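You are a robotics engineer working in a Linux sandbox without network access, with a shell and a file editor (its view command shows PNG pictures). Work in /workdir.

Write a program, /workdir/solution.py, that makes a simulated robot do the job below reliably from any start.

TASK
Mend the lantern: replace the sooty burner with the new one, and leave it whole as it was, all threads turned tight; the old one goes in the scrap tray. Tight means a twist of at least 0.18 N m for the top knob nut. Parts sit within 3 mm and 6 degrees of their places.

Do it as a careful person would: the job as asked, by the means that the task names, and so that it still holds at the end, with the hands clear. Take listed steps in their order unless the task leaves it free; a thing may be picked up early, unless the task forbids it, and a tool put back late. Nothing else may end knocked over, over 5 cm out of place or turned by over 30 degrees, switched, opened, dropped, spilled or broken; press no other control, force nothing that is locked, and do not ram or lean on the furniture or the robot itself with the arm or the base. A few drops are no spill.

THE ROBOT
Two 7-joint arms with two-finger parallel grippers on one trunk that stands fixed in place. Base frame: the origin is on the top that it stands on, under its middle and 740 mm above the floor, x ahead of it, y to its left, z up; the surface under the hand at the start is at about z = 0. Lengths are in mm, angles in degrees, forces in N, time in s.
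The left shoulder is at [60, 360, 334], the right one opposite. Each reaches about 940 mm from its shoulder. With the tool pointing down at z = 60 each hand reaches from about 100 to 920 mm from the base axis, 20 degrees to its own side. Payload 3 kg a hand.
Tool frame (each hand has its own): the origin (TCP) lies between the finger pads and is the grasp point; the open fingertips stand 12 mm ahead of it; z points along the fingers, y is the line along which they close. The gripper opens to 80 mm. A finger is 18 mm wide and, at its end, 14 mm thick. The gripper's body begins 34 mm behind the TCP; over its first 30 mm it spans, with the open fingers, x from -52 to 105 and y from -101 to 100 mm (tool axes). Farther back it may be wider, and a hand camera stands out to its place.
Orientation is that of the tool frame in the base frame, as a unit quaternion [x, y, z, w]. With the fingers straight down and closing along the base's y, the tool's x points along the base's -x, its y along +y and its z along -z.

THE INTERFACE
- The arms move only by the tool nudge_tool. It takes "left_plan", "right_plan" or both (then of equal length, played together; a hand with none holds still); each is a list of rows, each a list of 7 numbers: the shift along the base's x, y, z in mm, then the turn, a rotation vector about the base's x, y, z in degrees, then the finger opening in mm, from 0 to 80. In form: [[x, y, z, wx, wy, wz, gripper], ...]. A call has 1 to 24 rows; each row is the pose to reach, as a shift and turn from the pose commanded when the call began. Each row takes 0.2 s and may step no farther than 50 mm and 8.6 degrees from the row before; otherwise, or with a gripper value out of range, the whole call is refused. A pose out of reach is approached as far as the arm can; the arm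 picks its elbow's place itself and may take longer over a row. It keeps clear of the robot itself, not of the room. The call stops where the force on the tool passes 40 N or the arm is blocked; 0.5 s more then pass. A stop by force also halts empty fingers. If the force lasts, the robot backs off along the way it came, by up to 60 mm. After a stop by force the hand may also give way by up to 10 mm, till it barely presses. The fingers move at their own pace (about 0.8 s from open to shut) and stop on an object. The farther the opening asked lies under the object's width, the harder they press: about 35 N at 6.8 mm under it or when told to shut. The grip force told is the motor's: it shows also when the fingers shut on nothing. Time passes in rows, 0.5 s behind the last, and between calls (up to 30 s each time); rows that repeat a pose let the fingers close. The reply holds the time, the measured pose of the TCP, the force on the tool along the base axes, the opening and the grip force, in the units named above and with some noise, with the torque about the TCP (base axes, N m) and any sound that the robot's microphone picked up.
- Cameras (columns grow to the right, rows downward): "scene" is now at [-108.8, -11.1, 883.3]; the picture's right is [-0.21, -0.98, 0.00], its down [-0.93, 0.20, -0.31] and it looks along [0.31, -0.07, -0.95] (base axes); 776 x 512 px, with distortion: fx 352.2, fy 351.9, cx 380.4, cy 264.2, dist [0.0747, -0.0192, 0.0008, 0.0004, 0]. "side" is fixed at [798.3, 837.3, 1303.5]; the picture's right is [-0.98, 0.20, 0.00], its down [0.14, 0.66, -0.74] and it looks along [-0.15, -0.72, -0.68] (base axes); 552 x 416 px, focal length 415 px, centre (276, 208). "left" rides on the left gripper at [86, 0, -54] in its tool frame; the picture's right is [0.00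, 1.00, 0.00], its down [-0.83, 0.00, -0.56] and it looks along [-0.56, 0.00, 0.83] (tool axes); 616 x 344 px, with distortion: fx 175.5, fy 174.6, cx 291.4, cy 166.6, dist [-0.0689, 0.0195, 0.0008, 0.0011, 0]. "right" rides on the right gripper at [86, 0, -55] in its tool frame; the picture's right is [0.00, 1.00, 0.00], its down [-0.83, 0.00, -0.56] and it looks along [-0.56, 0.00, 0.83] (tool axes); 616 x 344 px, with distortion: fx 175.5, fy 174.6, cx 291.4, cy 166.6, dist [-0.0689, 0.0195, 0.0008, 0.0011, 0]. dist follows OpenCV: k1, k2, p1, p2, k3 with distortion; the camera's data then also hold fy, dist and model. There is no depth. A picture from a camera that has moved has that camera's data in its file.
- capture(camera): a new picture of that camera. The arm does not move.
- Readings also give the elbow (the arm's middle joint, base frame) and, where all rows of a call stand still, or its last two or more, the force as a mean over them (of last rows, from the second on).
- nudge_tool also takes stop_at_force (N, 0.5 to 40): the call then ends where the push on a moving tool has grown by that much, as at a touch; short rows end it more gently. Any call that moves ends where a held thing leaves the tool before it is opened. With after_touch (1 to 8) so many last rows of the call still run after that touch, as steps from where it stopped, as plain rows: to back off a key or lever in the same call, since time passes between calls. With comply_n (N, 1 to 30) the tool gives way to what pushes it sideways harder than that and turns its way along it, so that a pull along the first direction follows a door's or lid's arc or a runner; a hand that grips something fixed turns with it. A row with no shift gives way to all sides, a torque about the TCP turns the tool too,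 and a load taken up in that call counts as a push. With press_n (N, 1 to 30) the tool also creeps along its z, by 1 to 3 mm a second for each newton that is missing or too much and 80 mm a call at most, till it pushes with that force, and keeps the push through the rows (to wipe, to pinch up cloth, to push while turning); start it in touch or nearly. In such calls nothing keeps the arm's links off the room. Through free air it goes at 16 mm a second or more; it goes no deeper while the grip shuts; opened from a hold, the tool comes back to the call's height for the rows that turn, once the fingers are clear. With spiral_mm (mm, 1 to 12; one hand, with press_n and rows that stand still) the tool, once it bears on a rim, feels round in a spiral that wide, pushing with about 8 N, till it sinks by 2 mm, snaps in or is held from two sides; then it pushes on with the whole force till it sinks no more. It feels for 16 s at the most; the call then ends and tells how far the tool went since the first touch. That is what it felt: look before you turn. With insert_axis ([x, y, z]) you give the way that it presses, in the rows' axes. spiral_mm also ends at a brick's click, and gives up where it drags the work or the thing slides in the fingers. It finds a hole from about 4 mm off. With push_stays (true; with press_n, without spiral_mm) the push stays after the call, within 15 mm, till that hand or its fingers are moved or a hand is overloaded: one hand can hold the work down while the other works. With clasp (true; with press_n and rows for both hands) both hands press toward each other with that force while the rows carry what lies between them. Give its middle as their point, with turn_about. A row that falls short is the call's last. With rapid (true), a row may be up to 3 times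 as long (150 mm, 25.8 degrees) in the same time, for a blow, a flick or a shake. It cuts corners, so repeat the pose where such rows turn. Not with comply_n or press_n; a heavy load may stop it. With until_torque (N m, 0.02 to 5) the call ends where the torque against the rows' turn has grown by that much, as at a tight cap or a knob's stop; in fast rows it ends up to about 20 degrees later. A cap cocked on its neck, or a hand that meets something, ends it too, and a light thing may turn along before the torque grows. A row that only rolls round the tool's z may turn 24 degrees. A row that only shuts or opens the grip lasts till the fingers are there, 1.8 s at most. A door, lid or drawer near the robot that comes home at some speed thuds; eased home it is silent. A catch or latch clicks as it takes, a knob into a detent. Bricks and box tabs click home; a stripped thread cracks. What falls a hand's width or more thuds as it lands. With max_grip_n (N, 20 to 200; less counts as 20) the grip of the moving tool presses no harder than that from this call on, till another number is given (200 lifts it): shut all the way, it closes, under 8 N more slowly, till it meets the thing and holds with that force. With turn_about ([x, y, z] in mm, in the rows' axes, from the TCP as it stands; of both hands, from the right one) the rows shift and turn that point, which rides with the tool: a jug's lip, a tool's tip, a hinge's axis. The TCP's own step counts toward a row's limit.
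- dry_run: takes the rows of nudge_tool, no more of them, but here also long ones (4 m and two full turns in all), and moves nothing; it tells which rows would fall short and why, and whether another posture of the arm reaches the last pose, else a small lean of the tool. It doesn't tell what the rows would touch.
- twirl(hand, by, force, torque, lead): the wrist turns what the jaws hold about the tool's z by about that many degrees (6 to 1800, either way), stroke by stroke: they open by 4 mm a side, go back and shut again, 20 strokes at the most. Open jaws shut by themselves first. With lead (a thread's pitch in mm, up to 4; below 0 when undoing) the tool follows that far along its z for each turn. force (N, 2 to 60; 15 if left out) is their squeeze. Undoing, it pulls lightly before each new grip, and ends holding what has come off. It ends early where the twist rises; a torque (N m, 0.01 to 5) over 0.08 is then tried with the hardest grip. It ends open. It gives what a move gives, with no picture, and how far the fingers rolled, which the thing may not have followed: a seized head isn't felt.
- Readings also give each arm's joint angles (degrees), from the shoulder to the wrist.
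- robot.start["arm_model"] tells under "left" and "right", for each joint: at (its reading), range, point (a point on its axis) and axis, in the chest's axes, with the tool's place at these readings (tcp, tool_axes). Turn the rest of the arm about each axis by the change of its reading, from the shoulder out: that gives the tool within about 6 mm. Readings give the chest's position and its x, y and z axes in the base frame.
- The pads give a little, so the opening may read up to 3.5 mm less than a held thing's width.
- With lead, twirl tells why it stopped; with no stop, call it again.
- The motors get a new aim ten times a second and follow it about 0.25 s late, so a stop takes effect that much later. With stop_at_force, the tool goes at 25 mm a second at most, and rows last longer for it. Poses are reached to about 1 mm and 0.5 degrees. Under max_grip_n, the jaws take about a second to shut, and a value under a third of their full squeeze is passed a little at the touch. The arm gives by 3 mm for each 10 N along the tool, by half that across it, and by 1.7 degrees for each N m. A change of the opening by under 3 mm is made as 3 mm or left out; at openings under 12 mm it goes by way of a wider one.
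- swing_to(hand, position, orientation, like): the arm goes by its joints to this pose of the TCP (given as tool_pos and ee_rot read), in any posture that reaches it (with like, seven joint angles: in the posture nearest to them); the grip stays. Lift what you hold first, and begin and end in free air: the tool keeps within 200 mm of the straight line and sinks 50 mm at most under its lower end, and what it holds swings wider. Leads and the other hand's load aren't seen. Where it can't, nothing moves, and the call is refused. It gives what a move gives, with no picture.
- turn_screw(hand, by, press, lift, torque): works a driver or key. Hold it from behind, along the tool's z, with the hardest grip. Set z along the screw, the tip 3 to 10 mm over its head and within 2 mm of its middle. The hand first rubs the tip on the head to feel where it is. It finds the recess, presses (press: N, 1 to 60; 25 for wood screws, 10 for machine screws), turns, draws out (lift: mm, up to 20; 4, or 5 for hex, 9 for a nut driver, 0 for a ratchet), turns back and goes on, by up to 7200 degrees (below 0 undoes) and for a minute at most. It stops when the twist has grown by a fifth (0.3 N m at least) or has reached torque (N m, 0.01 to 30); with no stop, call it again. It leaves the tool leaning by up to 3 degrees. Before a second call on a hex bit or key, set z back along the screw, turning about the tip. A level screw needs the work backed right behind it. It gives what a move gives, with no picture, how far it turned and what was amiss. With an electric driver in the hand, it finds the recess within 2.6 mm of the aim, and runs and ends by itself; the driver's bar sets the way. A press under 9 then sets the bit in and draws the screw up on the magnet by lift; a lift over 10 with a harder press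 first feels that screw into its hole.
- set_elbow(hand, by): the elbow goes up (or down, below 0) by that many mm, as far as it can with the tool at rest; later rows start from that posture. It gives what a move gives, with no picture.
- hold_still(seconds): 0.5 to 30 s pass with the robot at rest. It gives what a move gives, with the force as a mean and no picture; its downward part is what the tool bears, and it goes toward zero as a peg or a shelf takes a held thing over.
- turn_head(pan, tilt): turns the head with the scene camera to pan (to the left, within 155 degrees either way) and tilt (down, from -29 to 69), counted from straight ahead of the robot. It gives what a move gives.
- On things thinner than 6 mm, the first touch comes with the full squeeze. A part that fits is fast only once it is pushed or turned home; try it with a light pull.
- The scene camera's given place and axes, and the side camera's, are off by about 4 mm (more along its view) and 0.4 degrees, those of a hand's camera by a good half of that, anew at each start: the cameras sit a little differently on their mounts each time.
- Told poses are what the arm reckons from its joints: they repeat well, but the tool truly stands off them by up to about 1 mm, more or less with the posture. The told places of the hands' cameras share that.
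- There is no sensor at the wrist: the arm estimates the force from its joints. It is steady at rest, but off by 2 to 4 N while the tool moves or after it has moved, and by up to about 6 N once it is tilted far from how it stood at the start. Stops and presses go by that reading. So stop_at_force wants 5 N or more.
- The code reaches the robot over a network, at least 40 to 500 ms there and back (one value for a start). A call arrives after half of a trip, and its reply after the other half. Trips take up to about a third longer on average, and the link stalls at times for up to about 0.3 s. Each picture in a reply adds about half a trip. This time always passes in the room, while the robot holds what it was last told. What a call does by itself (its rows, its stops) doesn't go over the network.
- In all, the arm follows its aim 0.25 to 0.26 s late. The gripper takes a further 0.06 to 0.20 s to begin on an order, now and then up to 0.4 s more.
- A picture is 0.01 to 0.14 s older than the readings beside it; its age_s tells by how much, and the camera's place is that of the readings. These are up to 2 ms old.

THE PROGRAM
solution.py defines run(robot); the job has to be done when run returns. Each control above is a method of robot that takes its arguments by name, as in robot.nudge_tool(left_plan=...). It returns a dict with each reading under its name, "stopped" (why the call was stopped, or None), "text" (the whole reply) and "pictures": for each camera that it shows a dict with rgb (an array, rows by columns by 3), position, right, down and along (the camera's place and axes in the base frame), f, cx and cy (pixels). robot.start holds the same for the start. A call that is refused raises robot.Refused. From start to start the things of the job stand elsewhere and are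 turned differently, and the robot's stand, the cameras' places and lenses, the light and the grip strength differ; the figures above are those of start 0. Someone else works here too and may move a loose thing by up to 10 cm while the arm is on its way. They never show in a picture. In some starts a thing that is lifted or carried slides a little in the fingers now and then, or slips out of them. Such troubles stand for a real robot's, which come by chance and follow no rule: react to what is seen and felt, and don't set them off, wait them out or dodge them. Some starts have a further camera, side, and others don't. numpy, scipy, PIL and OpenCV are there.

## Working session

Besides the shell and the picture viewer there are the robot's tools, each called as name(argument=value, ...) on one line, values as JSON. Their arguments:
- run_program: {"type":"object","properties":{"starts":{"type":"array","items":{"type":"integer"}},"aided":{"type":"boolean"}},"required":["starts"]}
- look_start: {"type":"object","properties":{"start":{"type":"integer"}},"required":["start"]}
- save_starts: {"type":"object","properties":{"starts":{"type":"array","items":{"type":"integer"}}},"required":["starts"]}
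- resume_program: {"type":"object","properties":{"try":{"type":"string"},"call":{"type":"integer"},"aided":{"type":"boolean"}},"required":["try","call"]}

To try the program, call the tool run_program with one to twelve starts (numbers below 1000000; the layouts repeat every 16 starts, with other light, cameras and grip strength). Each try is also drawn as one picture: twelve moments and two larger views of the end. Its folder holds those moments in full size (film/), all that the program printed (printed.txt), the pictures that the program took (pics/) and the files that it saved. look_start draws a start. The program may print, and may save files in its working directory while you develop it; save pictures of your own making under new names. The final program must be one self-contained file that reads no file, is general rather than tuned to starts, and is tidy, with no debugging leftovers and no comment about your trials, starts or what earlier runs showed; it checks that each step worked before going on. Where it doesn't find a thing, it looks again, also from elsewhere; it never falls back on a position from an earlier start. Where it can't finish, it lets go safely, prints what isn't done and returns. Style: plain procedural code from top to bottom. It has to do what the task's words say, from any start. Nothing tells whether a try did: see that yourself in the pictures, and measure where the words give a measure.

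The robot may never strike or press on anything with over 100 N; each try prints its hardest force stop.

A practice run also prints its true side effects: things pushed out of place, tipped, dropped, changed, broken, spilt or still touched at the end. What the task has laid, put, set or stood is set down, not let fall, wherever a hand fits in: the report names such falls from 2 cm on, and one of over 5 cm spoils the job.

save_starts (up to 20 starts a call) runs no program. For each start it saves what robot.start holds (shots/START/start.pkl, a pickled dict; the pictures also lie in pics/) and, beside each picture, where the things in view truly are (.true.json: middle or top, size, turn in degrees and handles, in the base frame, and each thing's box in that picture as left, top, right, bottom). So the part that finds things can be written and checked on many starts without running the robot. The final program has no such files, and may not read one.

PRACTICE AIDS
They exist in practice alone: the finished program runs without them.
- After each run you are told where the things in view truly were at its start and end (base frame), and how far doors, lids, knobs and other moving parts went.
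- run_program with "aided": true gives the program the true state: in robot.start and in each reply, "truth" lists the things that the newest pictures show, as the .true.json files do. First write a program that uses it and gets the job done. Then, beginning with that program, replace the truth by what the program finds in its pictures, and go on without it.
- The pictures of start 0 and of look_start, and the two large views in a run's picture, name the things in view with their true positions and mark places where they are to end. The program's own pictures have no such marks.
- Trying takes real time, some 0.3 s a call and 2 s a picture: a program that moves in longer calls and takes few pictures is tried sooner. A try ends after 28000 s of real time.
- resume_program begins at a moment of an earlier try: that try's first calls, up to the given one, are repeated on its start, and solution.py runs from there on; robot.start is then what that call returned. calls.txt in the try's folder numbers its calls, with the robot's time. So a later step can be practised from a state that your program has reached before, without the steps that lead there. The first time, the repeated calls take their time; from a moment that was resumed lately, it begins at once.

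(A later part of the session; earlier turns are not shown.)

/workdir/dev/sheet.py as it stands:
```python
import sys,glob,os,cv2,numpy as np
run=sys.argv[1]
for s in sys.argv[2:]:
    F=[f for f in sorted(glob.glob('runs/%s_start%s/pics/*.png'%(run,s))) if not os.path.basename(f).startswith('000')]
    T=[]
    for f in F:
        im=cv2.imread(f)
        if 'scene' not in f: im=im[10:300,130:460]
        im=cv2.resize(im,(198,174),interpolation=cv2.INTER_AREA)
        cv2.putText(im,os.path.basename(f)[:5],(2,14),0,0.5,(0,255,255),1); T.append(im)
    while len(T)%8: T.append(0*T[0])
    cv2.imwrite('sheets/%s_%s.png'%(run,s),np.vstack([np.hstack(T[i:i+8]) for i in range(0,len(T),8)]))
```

run_program(starts=[896,898,900,901,902,903,904,905,906,907,909,911])

```text
start 896: the program ran to its end; ended at 1000 s after 590 calls; force stops 0; side effects: none; picture: runs/047_start896/film.png
truly, at the start (base frame, mm): hire lantern tank middle [92.0, -191.0, 99.0], turned -157.0 degrees; burner middle [127.0, -545.0, 18.0], turned -15.0 degrees; lantern globe middle [93.0, -190.0, 110.0], turned -157.0 degrees; lantern shade middle [93.0, -190.0, 175.0], turned -157.0 degrees; top knob nut middle [93.0, -190.0, 200.0], turned -157.0 degrees; sooty burner middle [93.0, -190.0, 87.0], turned -157.0 degrees; scrap tray top [184.0, 220.0, 4.0], turned -54.0 degrees; lantern leaflet middle [328.0, -175.0, 133.0], turned -98.0 degrees; teal t-shirt middle [571.0, -566.0, 37.0], its own corners (two of the hem, then the upper outer ends) [[492.0, -570.0, 6.0], [564.0, -562.0, 6.0], [620.0, -664.0, 6.0], [516.0, -489.0, 6.0]], the middle of its top edge [655.0, -588.0, 10.0], 21% lying open; washing basket middle [568.0, -575.0, 40.0], turned -90.0 degrees
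truly, at the end (base frame, mm): hire lantern tank middle [92.0, -195.0, 99.0], turned -157.0 degrees; lantern globe middle [93.0, -195.0, 110.0], turned -92.0 degrees; lantern shade middle [93.0, -194.0, 175.0], turned -157.0 degrees; top knob nut middle [93.0, -194.0, 200.0], turned -54.0 degrees; sooty burner middle [200.0, 206.0, 16.0], turned 92.0 degrees; scrap tray top [184.0, 220.0, 4.0], turned -54.0 degrees; lantern leaflet middle [328.0, -175.0, 133.0], turned -98.0 degrees; spare part stand middle [171.0, -493.0, 11.0], turned -103.0 degrees
The lantern is mended.

start 898: the program ran to its end; ended at 889 s after 518 calls; force stops 0; side effects: none; picture: runs/047_start898/film.png
truly, at the start (base frame, mm): hire lantern tank middle [127.0, -193.0, 99.0], turned -62.0 degrees; burner middle [193.0, -412.0, 18.0], turned -150.0 degrees; lantern shade middle [126.0, -192.0, 175.0], turned -62.0 degrees; top knob nut middle [126.0, -192.0, 200.0], turned -62.0 degrees; scrap tray top [250.0, 214.0, 4.0], turned -114.0 degrees; lantern leaflet middle [425.0, -141.0, 133.0], turned -87.0 degrees; teal t-shirt middle [621.0, -516.0, 37.0], its own corners (two of the hem, then the upper outer ends) [[542.0, -520.0, 6.0], [614.0, -512.0, 6.0], [670.0, -614.0, 6.0], [566.0, -439.0, 6.0]], the middle of its top edge [705.0, -538.0, 10.0], 21% lying open; washing basket middle [618.0, -525.0, 40.0], turned -90.0 degrees
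truly, at the end (base frame, mm): hire lantern tank middle [128.0, -196.0, 99.0], turned -69.0 degrees; lantern shade middle [128.0, -195.0, 175.0], turned -77.0 degrees; top knob nut middle [128.0, -195.0, 200.0], turned 40.0 degrees; sooty burner middle [259.0, 215.0, 16.0], turned -128.0 degrees; scrap tray top [250.0, 214.0, 4.0], turned -114.0 degrees; lantern leaflet middle [425.0, -141.0, 133.0], turned -87.0 degrees; spare part stand middle [207.0, -480.0, 11.0], turned -110.0 degrees
The lantern is mended.

start 900: the program ran to its end; ended at 876 s after 470 calls; force stops 0; side effects: none; picture: runs/047_start900/film.png
truly, at the start (base frame, mm): hire lantern tank middle [83.0, -134.0, 99.0], turned -77.0 degrees; burner middle [247.0, -391.0, 21.0], turned 113.0 degrees; lantern shade middle [83.0, -133.0, 175.0], turned -77.0 degrees; top knob nut middle [83.0, -133.0, 200.0], turned -77.0 degrees; sooty burner middle [83.0, -133.0, 87.0], turned -77.0 degrees; scrap tray top [230.0, 352.0, 4.0], turned -126.0 degrees; teal t-shirt middle [621.0, -416.0, 37.0], its own corners (two of the hem, then the upper outer ends) [[542.0, -420.0, 6.0], [614.0, -412.0, 6.0], [670.0, -514.0, 6.0], [566.0, -339.0, 6.0]], the middle of its top edge [705.0, -438.0, 10.0], 21% lying open; washing basket middle [618.0, -425.0, 40.0], turned -90.0 degrees; lantern leaflet middle [345.0, -25.0, 133.0], turned -86.0 degrees
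truly, at the end (base frame, mm): hire lantern tank middle [84.0, -133.0, 99.0], turned -79.0 degrees; burner middle [83.0, -133.0, 87.0], turned -91.0 degrees; lantern shade middle [83.0, -133.0, 175.0], turned -67.0 degrees; top knob nut middle [84.0, -133.0, 200.0], turned -56.0 degrees; sooty burner middle [239.0, 352.0, 16.0], turned -66.0 degrees; scrap tray top [230.0, 352.0, 4.0], turned -126.0 degrees; lantern leaflet middle [345.0, -25.0, 133.0], turned -86.0 degrees; spare part stand middle [238.0, -350.0, 11.0], turned -76.0 degrees
The lantern is mended.

start 901: the program ran to its end; ended at 1026 s after 486 calls; force stops 0; side effects: none; picture: runs/047_start901/film.png
truly, at the start (base frame, mm): hire lantern tank middle [81.0, -149.0, 99.0], turned -59.0 degrees; burner middle [245.0, -383.0, 21.0], turned -30.0 degrees; lantern globe middle [80.0, -148.0, 110.0], turned -59.0 degrees; lantern shade middle [80.0, -148.0, 175.0], turned -59.0 degrees; top knob nut middle [80.0, -148.0, 200.0], turned -59.0 degrees; sooty burner middle [80.0, -148.0, 87.0], turned -59.0 degrees; scrap tray top [209.0, 228.0, 4.0], turned -110.0 degrees; lantern leaflet middle [370.0, -116.0, 133.0], turned -77.0 degrees; spare part stand middle [240.0, -420.0, 11.0], turned -86.0 degrees
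truly, at the end (base frame, mm): hire lantern tank middle [80.0, -151.0, 99.0], turned -58.0 degrees; lantern shade middle [80.0, -150.0, 175.0], turned -57.0 degrees; top knob nut middle [80.0, -151.0, 200.0], turned 21.0 degrees; sooty burner middle [228.0, 223.0, 16.0], turned -69.0 degrees; scrap tray top [209.0, 228.0, 4.0], turned -110.0 degrees; lantern leaflet middle [370.0, -116.0, 133.0], turned -77.0 degrees
The lantern is mended.

start 902: the program ran to its end; ended at 1303 s after 666 calls; force stops 0; side effects: none; picture: runs/047_start902/film.png
truly, at the start (base frame, mm): hire lantern tank middle [82.0, -199.0, 99.0], turned -91.0 degrees; burner middle [248.0, -355.0, 21.0], turned 147.0 degrees; lantern globe middle [82.0, -198.0, 110.0], turned -91.0 degrees; lantern shade middle [82.0, -198.0, 175.0], turned -91.0 degrees; top knob nut middle [82.0, -198.0, 200.0], turned -91.0 degrees; sooty burner middle [82.0, -198.0, 87.0], turned -91.0 degrees; scrap tray top [257.0, 272.0, 4.0], turned -104.0 degrees; teal t-shirt middle [621.0, -466.0, 37.0], its own corners (two of the hem, then the upper outer ends) [[542.0, -470.0, 6.0], [614.0, -462.0, 6.0], [670.0, -564.0, 6.0], [566.0, -389.0, 6.0]], the middle of its top edge [705.0, -488.0, 10.0], 21% lying open; lantern leaflet middle [409.0, -74.0, 133.0], turned -99.0 degrees; washing basket middle [618.0, -475.0, 40.0], turned -90.0 degrees
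truly, at the end (base frame, mm): hire lantern tank middle [83.0, -201.0, 99.0], turned -95.0 degrees; burner middle [84.0, -200.0, 87.0], turned -136.0 degrees; lantern globe middle [84.0, -200.0, 110.0], turned -175.0 degrees; lantern shade middle [84.0, -200.0, 175.0], turned -103.0 degrees; top knob nut middle [83.0, -200.0, 200.0], turned 97.0 degrees; sooty burner middle [264.0, 273.0, 16.0], turned -133.0 degrees; scrap tray top [257.0, 272.0, 4.0], turned -104.0 degrees; spare part stand middle [213.0, -399.0, 11.0], turned -85.0 degrees; lantern leaflet middle [409.0, -74.0, 133.0], turned -99.0 degrees
The lantern is mended.

start 903: the program ran to its end; ended at 986 s after 475 calls; force stops 0; side effects: none; picture: runs/047_start903/film.png
truly, at the start (base frame, mm): hire lantern tank middle [204.0, 44.0, 99.0], turned -130.0 degrees; burner middle [175.0, -282.0, 12.0], turned 107.0 degrees; gauze mantle middle [205.0, 44.0, 117.0], turned -130.0 degrees; lantern globe middle [205.0, 44.0, 110.0], turned -130.0 degrees; lantern shade middle [205.0, 44.0, 175.0], turned -130.0 degrees; top knob nut middle [205.0, 44.0, 200.0], turned -130.0 degrees; sooty burner middle [205.0, 44.0, 87.0], turned -130.0 degrees; scrap tray top [240.0, 319.0, 4.0], turned -90.0 degrees; lantern leaflet middle [454.0, 15.0, 133.0], turned -79.0 degrees; scrap tray middle [240.0, 319.0, 15.0], turned -90.0 degrees
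truly, at the end (base frame, mm): hire lantern tank middle [203.0, 44.0, 99.0], turned -127.0 degrees; burner middle [203.0, 44.0, 87.0], turned 74.0 degrees; gauze mantle middle [203.0, 44.0, 117.0], turned -128.0 degrees; lantern globe middle [203.0, 43.0, 110.0], turned -122.0 degrees; heat shield middle [203.0, 44.0, 153.0], turned -160.0 degrees; slotted chimney middle [203.0, 44.0, 160.0], turned -128.0 degrees; lantern shade middle [203.0, 44.0, 175.0], turned -144.0 degrees; top knob nut middle [203.0, 44.0, 200.0], turned -55.0 degrees; sooty burner middle [251.0, 318.0, 16.0], turned -93.0 degrees; scrap tray top [240.0, 319.0, 4.0], turned -90.0 degrees; lantern leaflet middle [454.0, 15.0, 133.0], turned -79.0 degrees; scrap tray middle [240.0, 319.0, 15.0], turned -90.0 degrees
The lantern is mended.

start 904: the program ran to its end; ended at 1005 s after 545 calls; force stops 0; side effects: none; picture: runs/047_start904/film.png
truly, at the start (base frame, mm): hire lantern tank middle [21.0, -146.0, 99.0], turned -104.0 degrees; burner middle [238.0, -306.0, 21.0], turned -25.0 degrees; lantern shade middle [22.0, -145.0, 175.0], turned -104.0 degrees; top knob nut middle [22.0, -145.0, 200.0], turned -104.0 degrees; sooty burner middle [22.0, -145.0, 87.0], turned -104.0 degrees; scrap tray top [244.0, 356.0, 4.0], turned -110.0 degrees; lantern leaflet middle [424.0, -21.0, 133.0], turned -97.0 degrees; spare part stand middle [241.0, -347.0, 11.0], turned -99.0 degrees; teal t-shirt middle [621.0, -416.0, 37.0], its own corners (two of the hem, then the upper outer ends) [[542.0, -420.0, 6.0], [614.0, -412.0, 6.0], [670.0, -514.0, 6.0], [566.0, -339.0, 6.0]], the middle of its top edge [705.0, -438.0, 10.0], 21% lying open
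truly, at the end (base frame, mm): hire lantern tank middle [22.0, -147.0, 99.0], turned -106.0 degrees; lantern shade middle [22.0, -145.0, 175.0], turned 164.0 degrees; top knob nut middle [22.0, -146.0, 200.0], turned 37.0 degrees; sooty burner middle [251.0, 359.0, 16.0], turned -89.0 degrees; scrap tray top [244.0, 356.0, 4.0], turned -110.0 degrees; spare part stand middle [241.0, -347.0, 11.0], turned -99.0 degrees
The lantern is mended.

start 905: the program ran to its end; ended at 946 s after 451 calls; force stops 0; side effects: none; picture: runs/047_start905/film.png
truly, at the start (base frame, mm): hire lantern tank middle [159.0, -174.0, 99.0], turned -103.0 degrees; burner middle [260.0, -442.0, 21.0], turned 173.0 degrees; lantern globe middle [159.0, -173.0, 110.0], turned -103.0 degrees; lantern shade middle [159.0, -173.0, 175.0], turned -103.0 degrees; top knob nut middle [159.0, -173.0, 200.0], turned -103.0 degrees; sooty burner middle [159.0, -173.0, 87.0], turned -103.0 degrees; scrap tray top [242.0, 215.0, 4.0], turned -87.0 degrees; lantern leaflet middle [454.0, -37.0, 133.0], turned -80.0 degrees; spare part stand middle [214.0, -411.0, 11.0], turned -92.0 degrees
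truly, at the end (base frame, mm): hire lantern tank middle [159.0, -175.0, 99.0], turned -103.0 degrees; lantern globe middle [160.0, -175.0, 110.0], turned -103.0 degrees; lantern shade middle [160.0, -174.0, 175.0], turned -103.0 degrees; top knob nut middle [159.0, -174.0, 200.0], turned 19.0 degrees; sooty burner middle [247.0, 209.0, 16.0], turned -139.0 degrees; scrap tray top [242.0, 215.0, 4.0], turned -87.0 degrees; lantern leaflet middle [454.0, -37.0, 133.0], turned -80.0 degrees; spare part stand middle [214.0, -411.0, 11.0], turned -92.0 degrees
The lantern is mended.

start 906: the program ran to its end; ended at 1176 s after 588 calls; force stops 0; side effects: none; picture: runs/047_start906/film.png
truly, at the start (base frame, mm): hire lantern tank middle [87.0, -199.0, 99.0], turned -74.0 degrees; burner middle [195.0, -335.0, 21.0], turned -146.0 degrees; gauze mantle middle [87.0, -198.0, 117.0], turned -74.0 degrees; lantern globe middle [87.0, -198.0, 110.0], turned -74.0 degrees; heat shield middle [87.0, -198.0, 153.0], turned -74.0 degrees; lantern shade middle [87.0, -198.0, 175.0], turned -74.0 degrees; top knob nut middle [87.0, -198.0, 200.0], turned -74.0 degrees; sooty burner middle [87.0, -198.0, 87.0], turned -74.0 degrees; scrap tray top [225.0, 337.0, 4.0], turned -105.0 degrees; lantern leaflet middle [376.0, 14.0, 133.0], turned -91.0 degrees; teal t-shirt middle [621.0, -416.0, 37.0], its own corners (two of the hem, then the upper outer ends) [[542.0, -420.0, 6.0], [614.0, -412.0, 6.0], [670.0, -514.0, 6.0], [566.0, -339.0, 6.0]], the middle of its top edge [705.0, -438.0, 10.0], 21% lying open
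truly, at the end (base frame, mm): hire lantern tank middle [87.0, -203.0, 99.0], turned -82.0 degrees; gauze mantle middle [87.0, -203.0, 117.0], turned -77.0 degrees; lantern globe middle [88.0, -201.0, 110.0], turned -91.0 degrees; heat shield middle [87.0, -202.0, 153.0], turned -64.0 degrees; lantern shade middle [87.0, -202.0, 175.0], turned -107.0 degrees; top knob nut middle [87.0, -202.0, 200.0], turned 31.0 degrees; sooty burner middle [231.0, 339.0, 16.0], turned -107.0 degrees; scrap tray top [225.0, 337.0, 4.0], turned -105.0 degrees; spare part stand middle [231.0, -336.0, 11.0], turned -102.0 degrees; lantern leaflet middle [376.0, 14.0, 133.0], turned -91.0 degrees
The lantern is mended.

start 907: the program ran to its end; ended at 764 s after 416 calls; force stops 0; side effects: none; picture: runs/047_start907/film.png
truly, at the start (base frame, mm): hire lantern tank middle [137.0, -22.0, 99.0], turned -114.0 degrees; lantern shade middle [137.0, -21.0, 175.0], turned -114.0 degrees; top knob nut middle [137.0, -21.0, 200.0], turned -114.0 degrees; scrap tray top [223.0, 245.0, 4.0], turned -106.0 degrees; lantern leaflet middle [457.0, -44.0, 133.0], turned -101.0 degrees
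truly, at the end (base frame, mm): hire lantern tank middle [137.0, -23.0, 99.0], turned -114.0 degrees; lantern shade middle [137.0, -23.0, 175.0], turned -175.0 degrees; top knob nut middle [137.0, -22.0, 200.0], turned -97.0 degrees; sooty burner middle [229.0, 246.0, 16.0], turned -131.0 degrees; scrap tray top [222.0, 245.0, 4.0], turned -106.0 degrees; lantern leaflet middle [457.0, -44.0, 133.0], turned -101.0 degrees; scrap tray middle [222.0, 245.0, 15.0], turned -106.0 degrees
The lantern is mended.

start 909: the program ran to its end; ended at 836 s after 445 calls; force stops 0; side effects: none; picture: runs/047_start909/film.png
truly, at the start (base frame, mm): hire lantern tank middle [129.0, 128.0, 99.0], turned -147.0 degrees; burner middle [164.0, -265.0, 21.0], turned 90.0 degrees; gauze mantle middle [129.0, 128.0, 117.0], turned -147.0 degrees; lantern globe middle [129.0, 128.0, 110.0], turned -147.0 degrees; heat shield middle [129.0, 128.0, 153.0], turned -147.0 degrees; lantern shade middle [129.0, 128.0, 175.0], turned -147.0 degrees; top knob nut middle [129.0, 128.0, 200.0], turned -147.0 degrees; sooty burner middle [129.0, 128.0, 87.0], turned -147.0 degrees; scrap tray top [263.0, 412.0, 4.0], turned -72.0 degrees; lantern leaflet middle [444.0, 84.0, 133.0], turned -81.0 degrees; scrap tray middle [263.0, 412.0, 15.0], turned -72.0 degrees
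truly, at the end (base frame, mm): hire lantern tank middle [132.0, 129.0, 99.0], turned -130.0 degrees; burner middle [132.0, 129.0, 87.0], turned 17.0 degrees; gauze mantle middle [132.0, 130.0, 117.0], turned 154.0 degrees; lantern globe middle [131.0, 129.0, 110.0], turned 179.0 degrees; heat shield middle [132.0, 129.0, 153.0], turned -135.0 degrees; slotted chimney middle [132.0, 129.0, 160.0], turned 115.0 degrees; lantern shade middle [132.0, 129.0, 175.0], turned 79.0 degrees; top knob nut middle [132.0, 129.0, 200.0], turned -26.0 degrees; sooty burner middle [274.0, 424.0, 16.0], turned -52.0 degrees; scrap tray top [263.0, 412.0, 4.0], turned -72.0 degrees; lantern leaflet middle [444.0, 84.0, 133.0], turned -81.0 degrees; scrap tray middle [263.0, 412.0, 15.0], turned -72.0 degrees
The lantern is mended.

start 911: the program ran to its end; ended at 870 s after 501 calls; force stops 0; side effects: none; picture: runs/047_start911/film.png
truly, at the start (base frame, mm): hire lantern tank middle [27.0, -142.0, 99.0], turned -93.0 degrees; burner middle [146.0, -481.0, 19.0], turned 69.0 degrees; gauze mantle middle [27.0, -141.0, 117.0], turned -93.0 degrees; lantern globe middle [27.0, -141.0, 110.0], turned -93.0 degrees; heat shield middle [27.0, -141.0, 153.0], turned -93.0 degrees; lantern shade middle [27.0, -141.0, 175.0], turned -93.0 degrees; top knob nut middle [27.0, -141.0, 200.0], turned -93.0 degrees; sooty burner middle [27.0, -141.0, 87.0], turned -93.0 degrees; scrap tray top [225.0, 196.0, 4.0], turned -70.0 degrees; lantern leaflet middle [372.0, -171.0, 133.0], turned -80.0 degrees
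truly, at the end (base frame, mm): hire lantern tank middle [28.0, -140.0, 99.0], turned -91.0 degrees; gauze mantle middle [28.0, -140.0, 117.0], turned -90.0 degrees; lantern globe middle [28.0, -140.0, 110.0], turned -92.0 degrees; heat shield middle [27.0, -140.0, 153.0], turned -83.0 degrees; lantern shade middle [27.0, -140.0, 175.0], turned -84.0 degrees; top knob nut middle [28.0, -140.0, 200.0], turned 8.0 degrees; sooty burner middle [233.0, 195.0, 16.0], turned -108.0 degrees; scrap tray top [225.0, 196.0, 4.0], turned -70.0 degrees; lantern leaflet middle [372.0, -171.0, 133.0], turned -80.0 degrees
The lantern is mended.
```

```bash
cd /workdir; S="896 898 900 901 902 903 904 905 906 907 909 911"; python3 dev/sheet.py 047 $S; for s in $S; do echo -n "$s:$(ls runs/047_start$s/pics/*.png | xargs -n1 basename | grep -vc ^000) "; done; echo; cmp solution.py solution_047.py && echo same; python3 - <<'P'
import glob,cv2,numpy as np
T=[]
for s in "896 898 900 901 902 903 904 905 906 907 909 911".split():
    im=cv2.imread(sorted(glob.glob('runs/047_start%s/pics/*.png'%s))[-1])[40:290,170:420].copy(); cv2.putText(im,s,(3,16),0,.6,(0,255,255),1); T.append(im)
cv2.imwrite('sheets/047_ends.png',np.vstack([np.hstack(T[:6]),np.hstack(T[6:])]))
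P
```

```text
896:38 898:34 900:37 901:34 902:47 903:38 904:45 905:35 906:34 907:36 909:34 911:38 
same
```

View /workdir/sheets/047_ends.png

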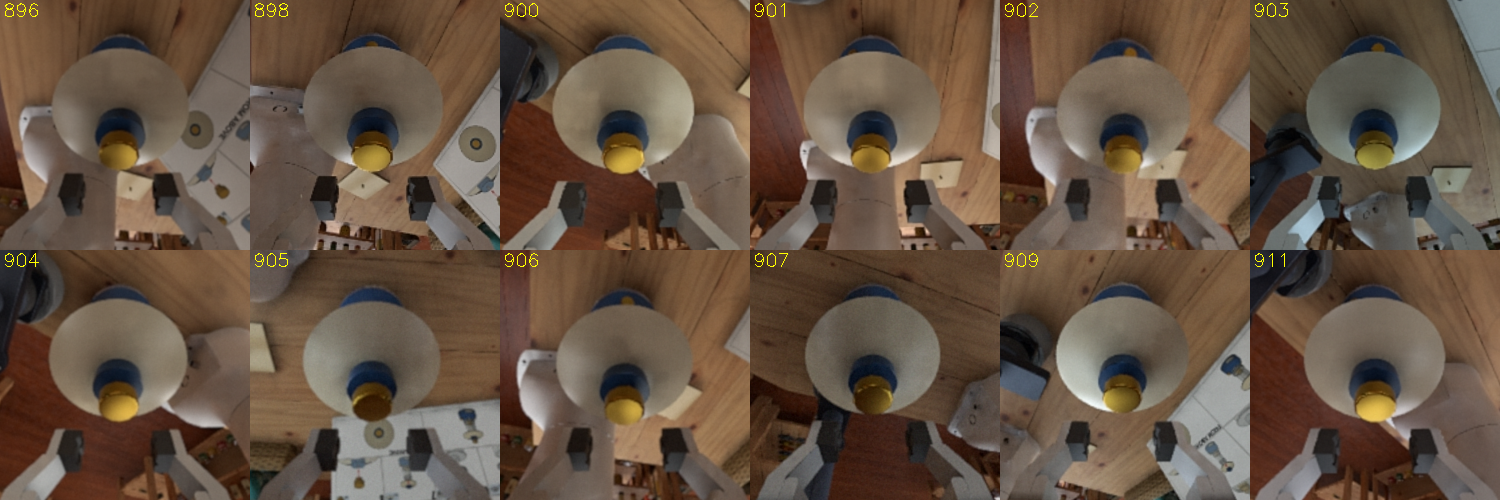

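```bash
cd /workdir; python3 - <<'P'
import cv2,numpy as np
for a,b in (('902','904'),('896','903'),('911','900'),('907','905')):
    im=np.vstack([cv2.imread('sheets/047_%s.png'%s) for s in (a,b)])
    cv2.imwrite('sheets/047_%s_%s.png'%(a,b),cv2.resize(im,None,fx=.72,fy=.72,interpolation=cv2.INTER_AREA))
P
```

```text
(no output)
```

View /workdir/sheets/047_902_904.png

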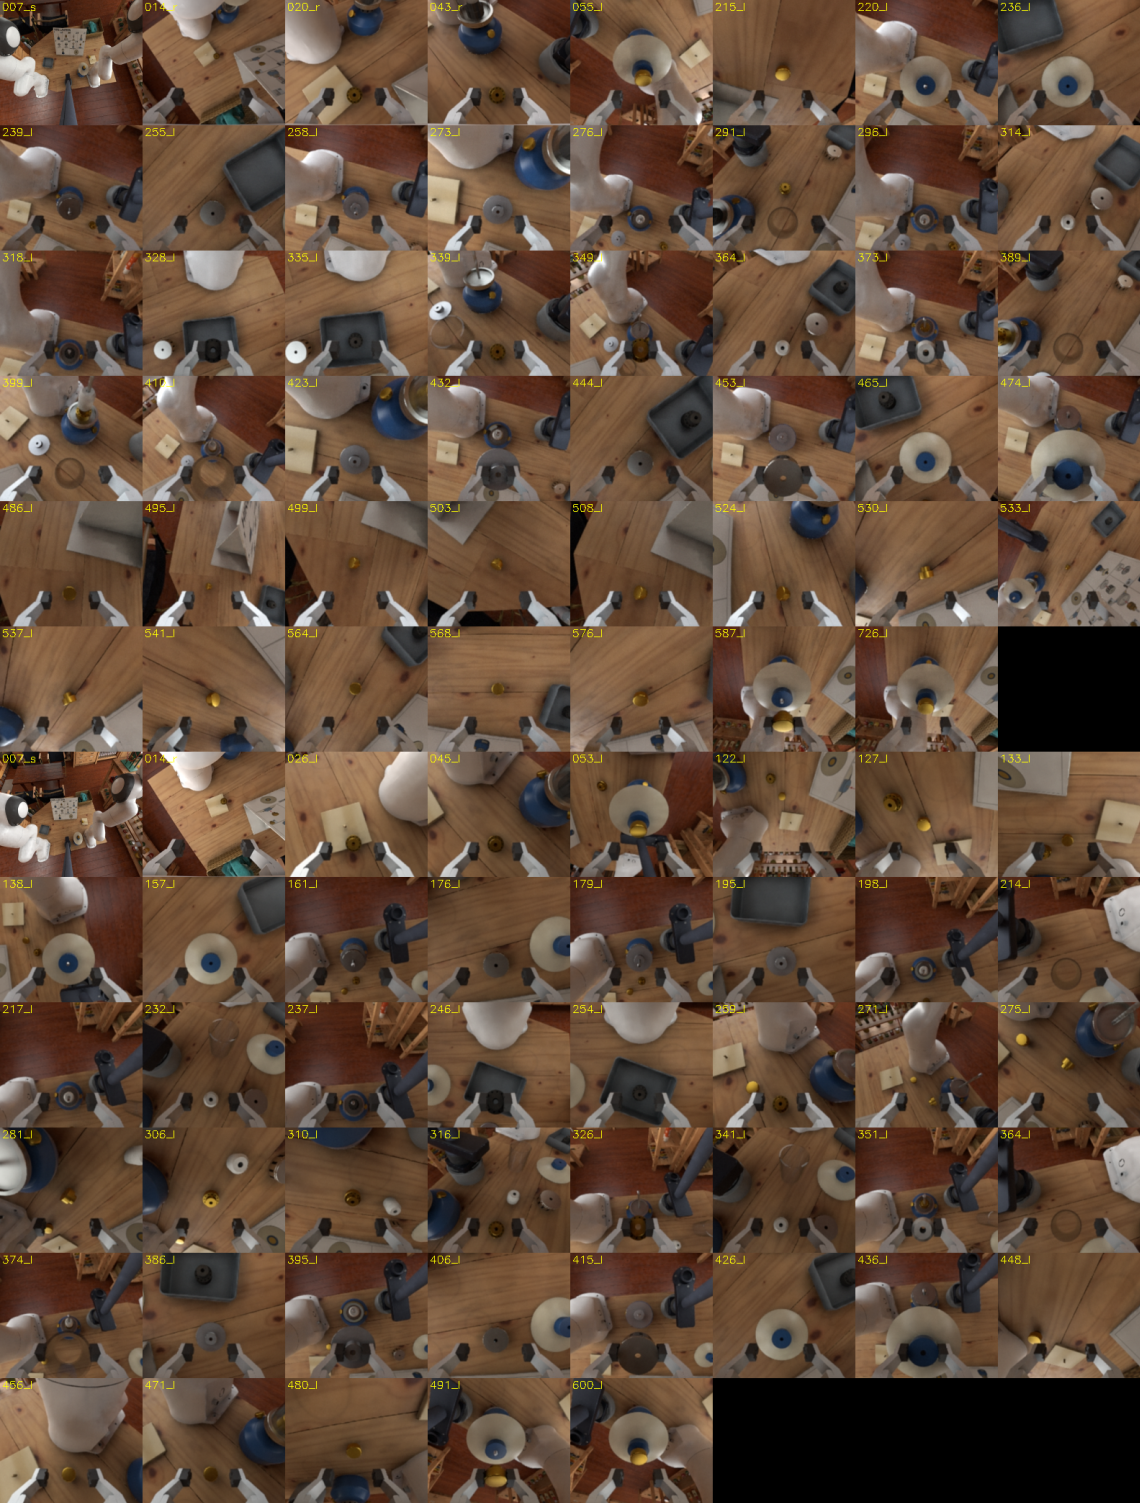

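View /workdir/sheets/047_896_903.png

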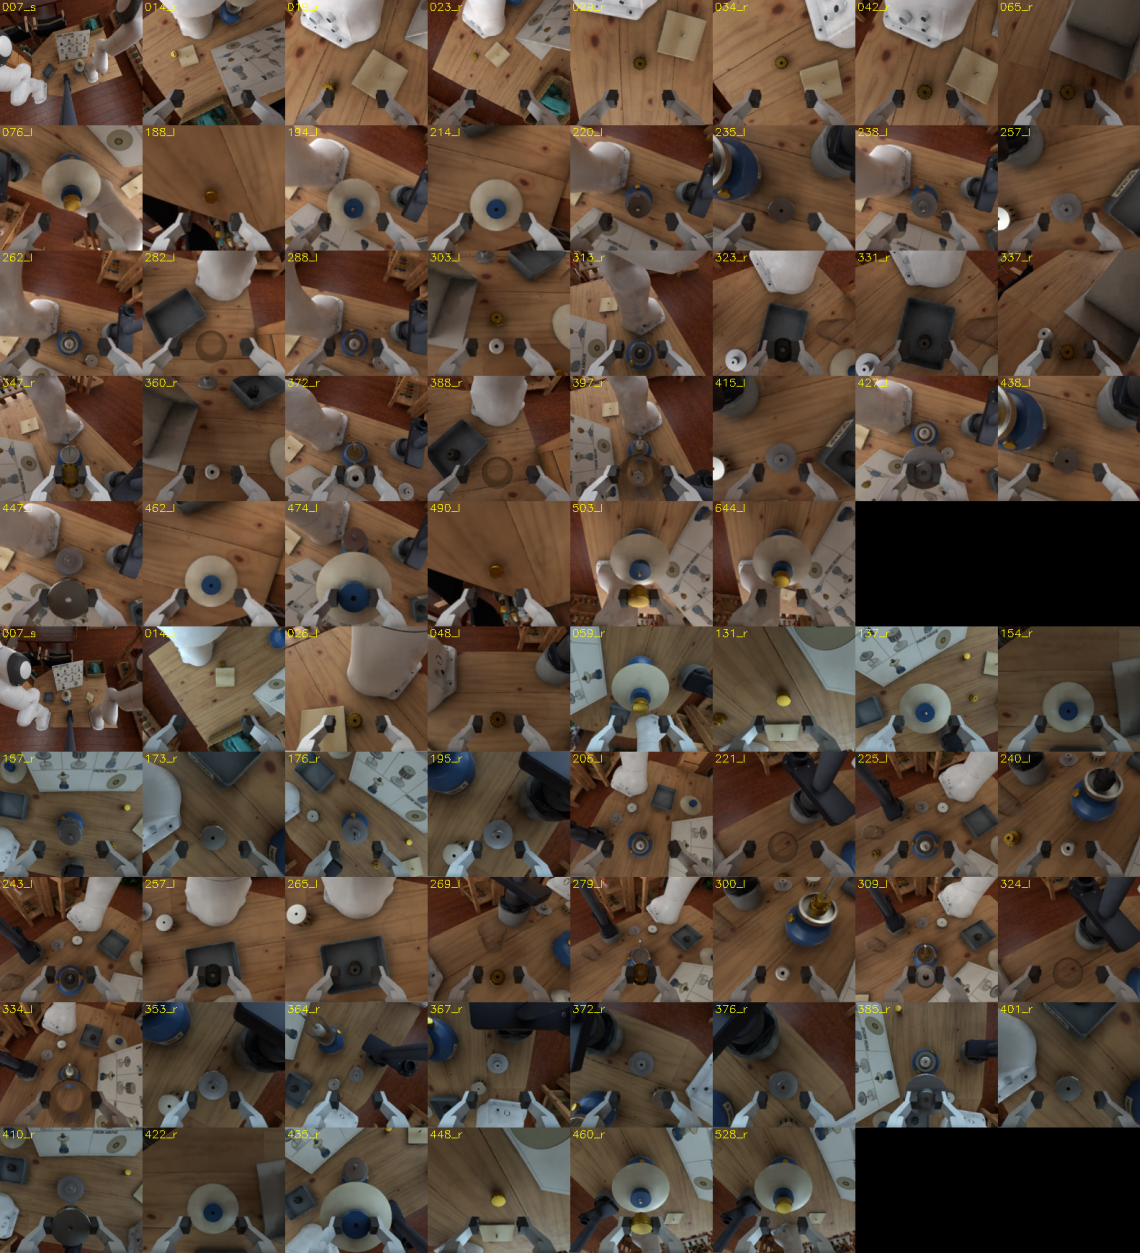

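View /workdir/sheets/047_911_900.png

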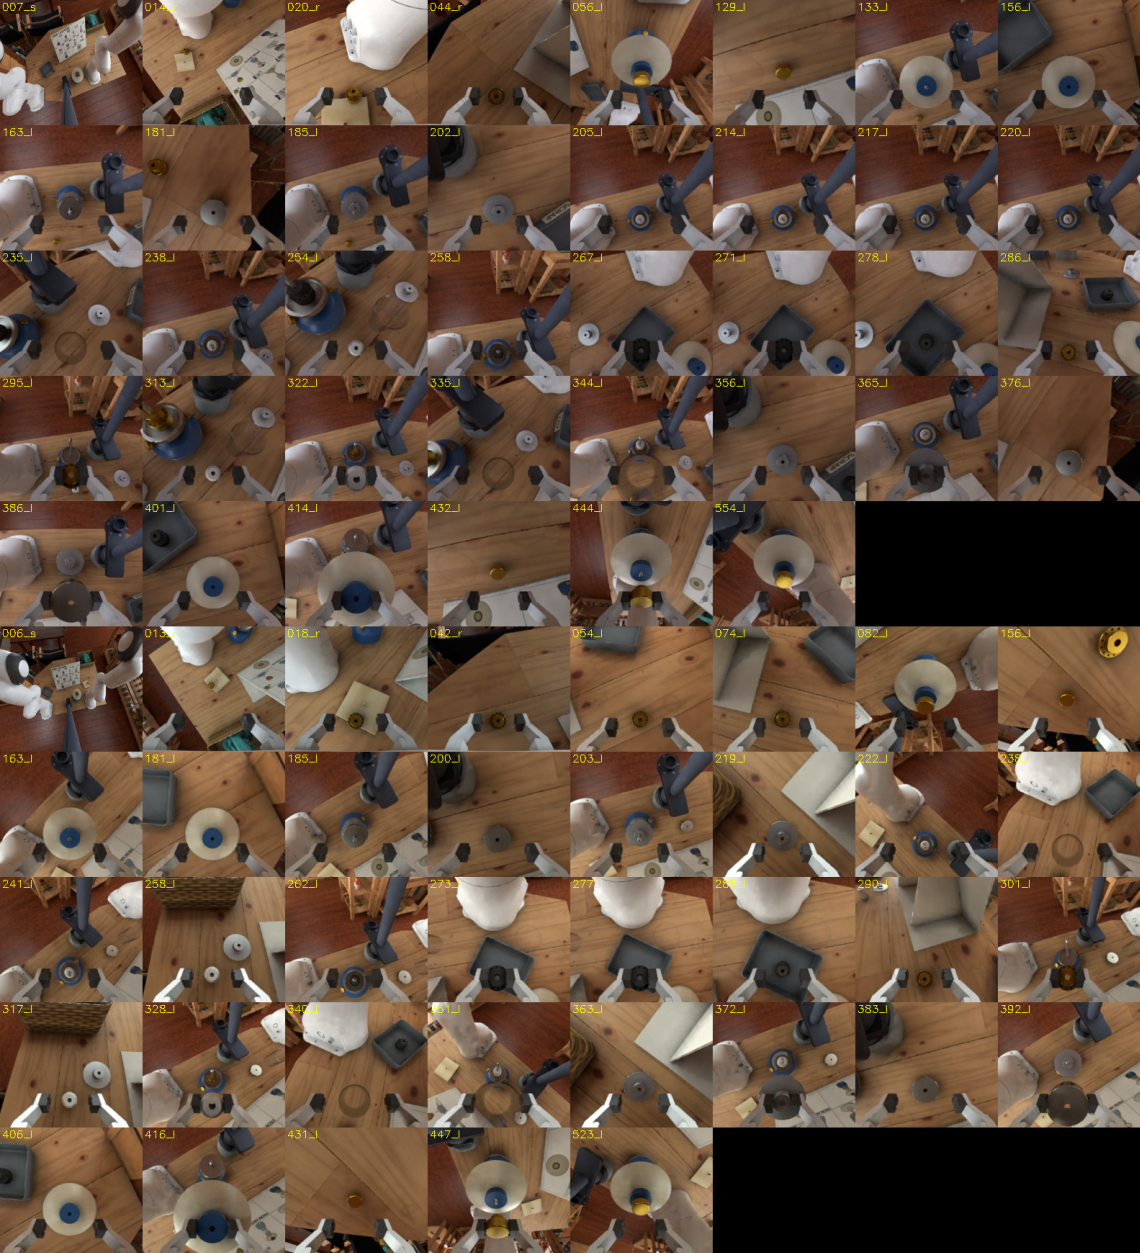

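View /workdir/sheets/047_907_905.png

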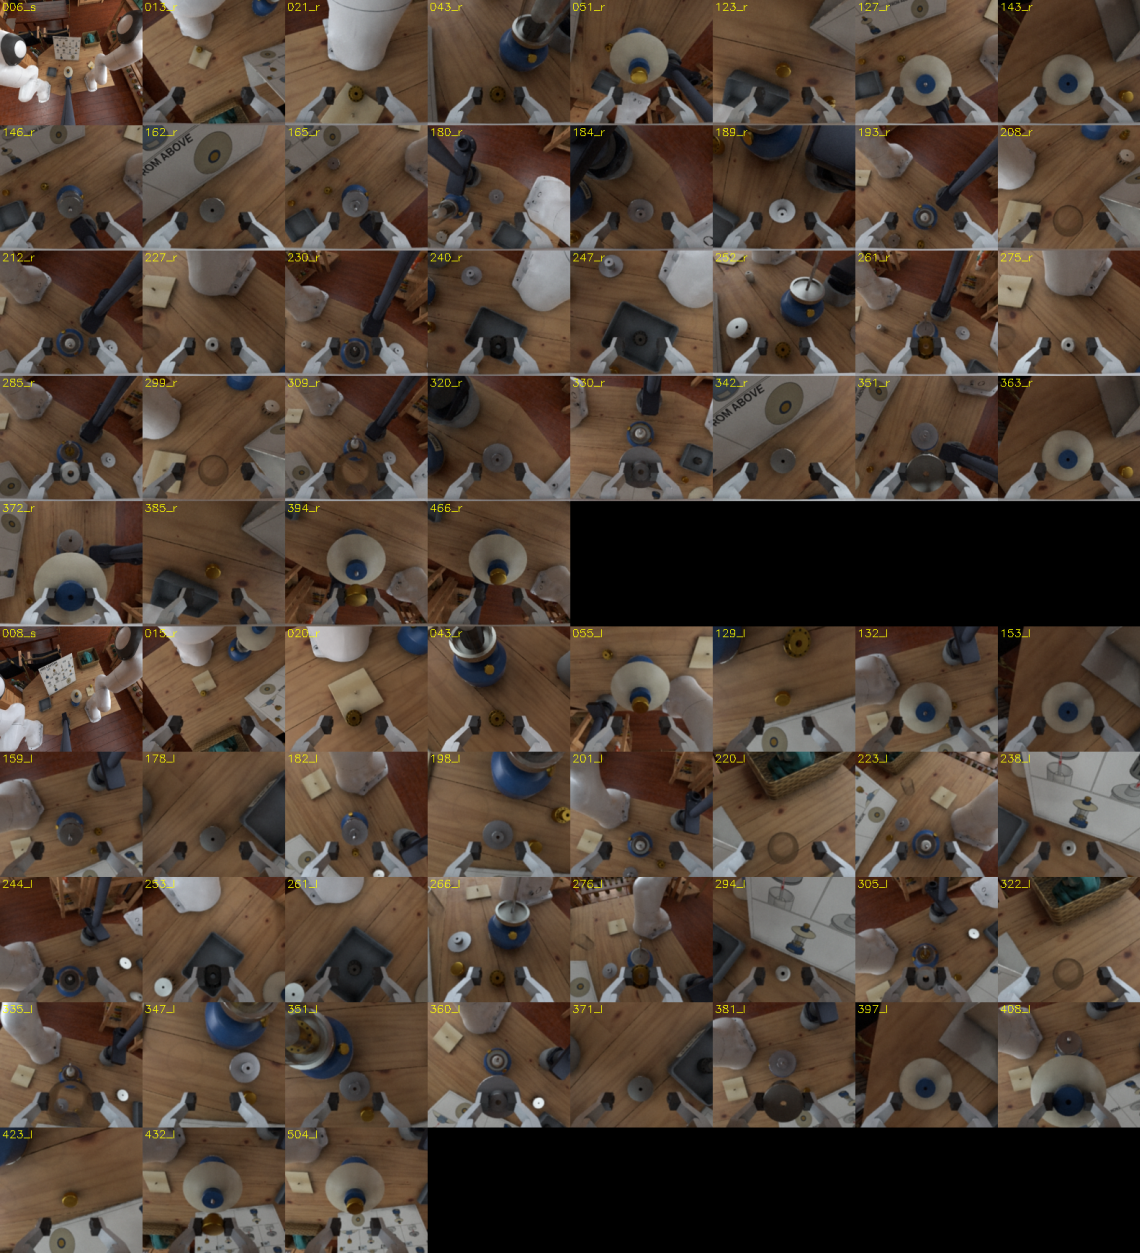

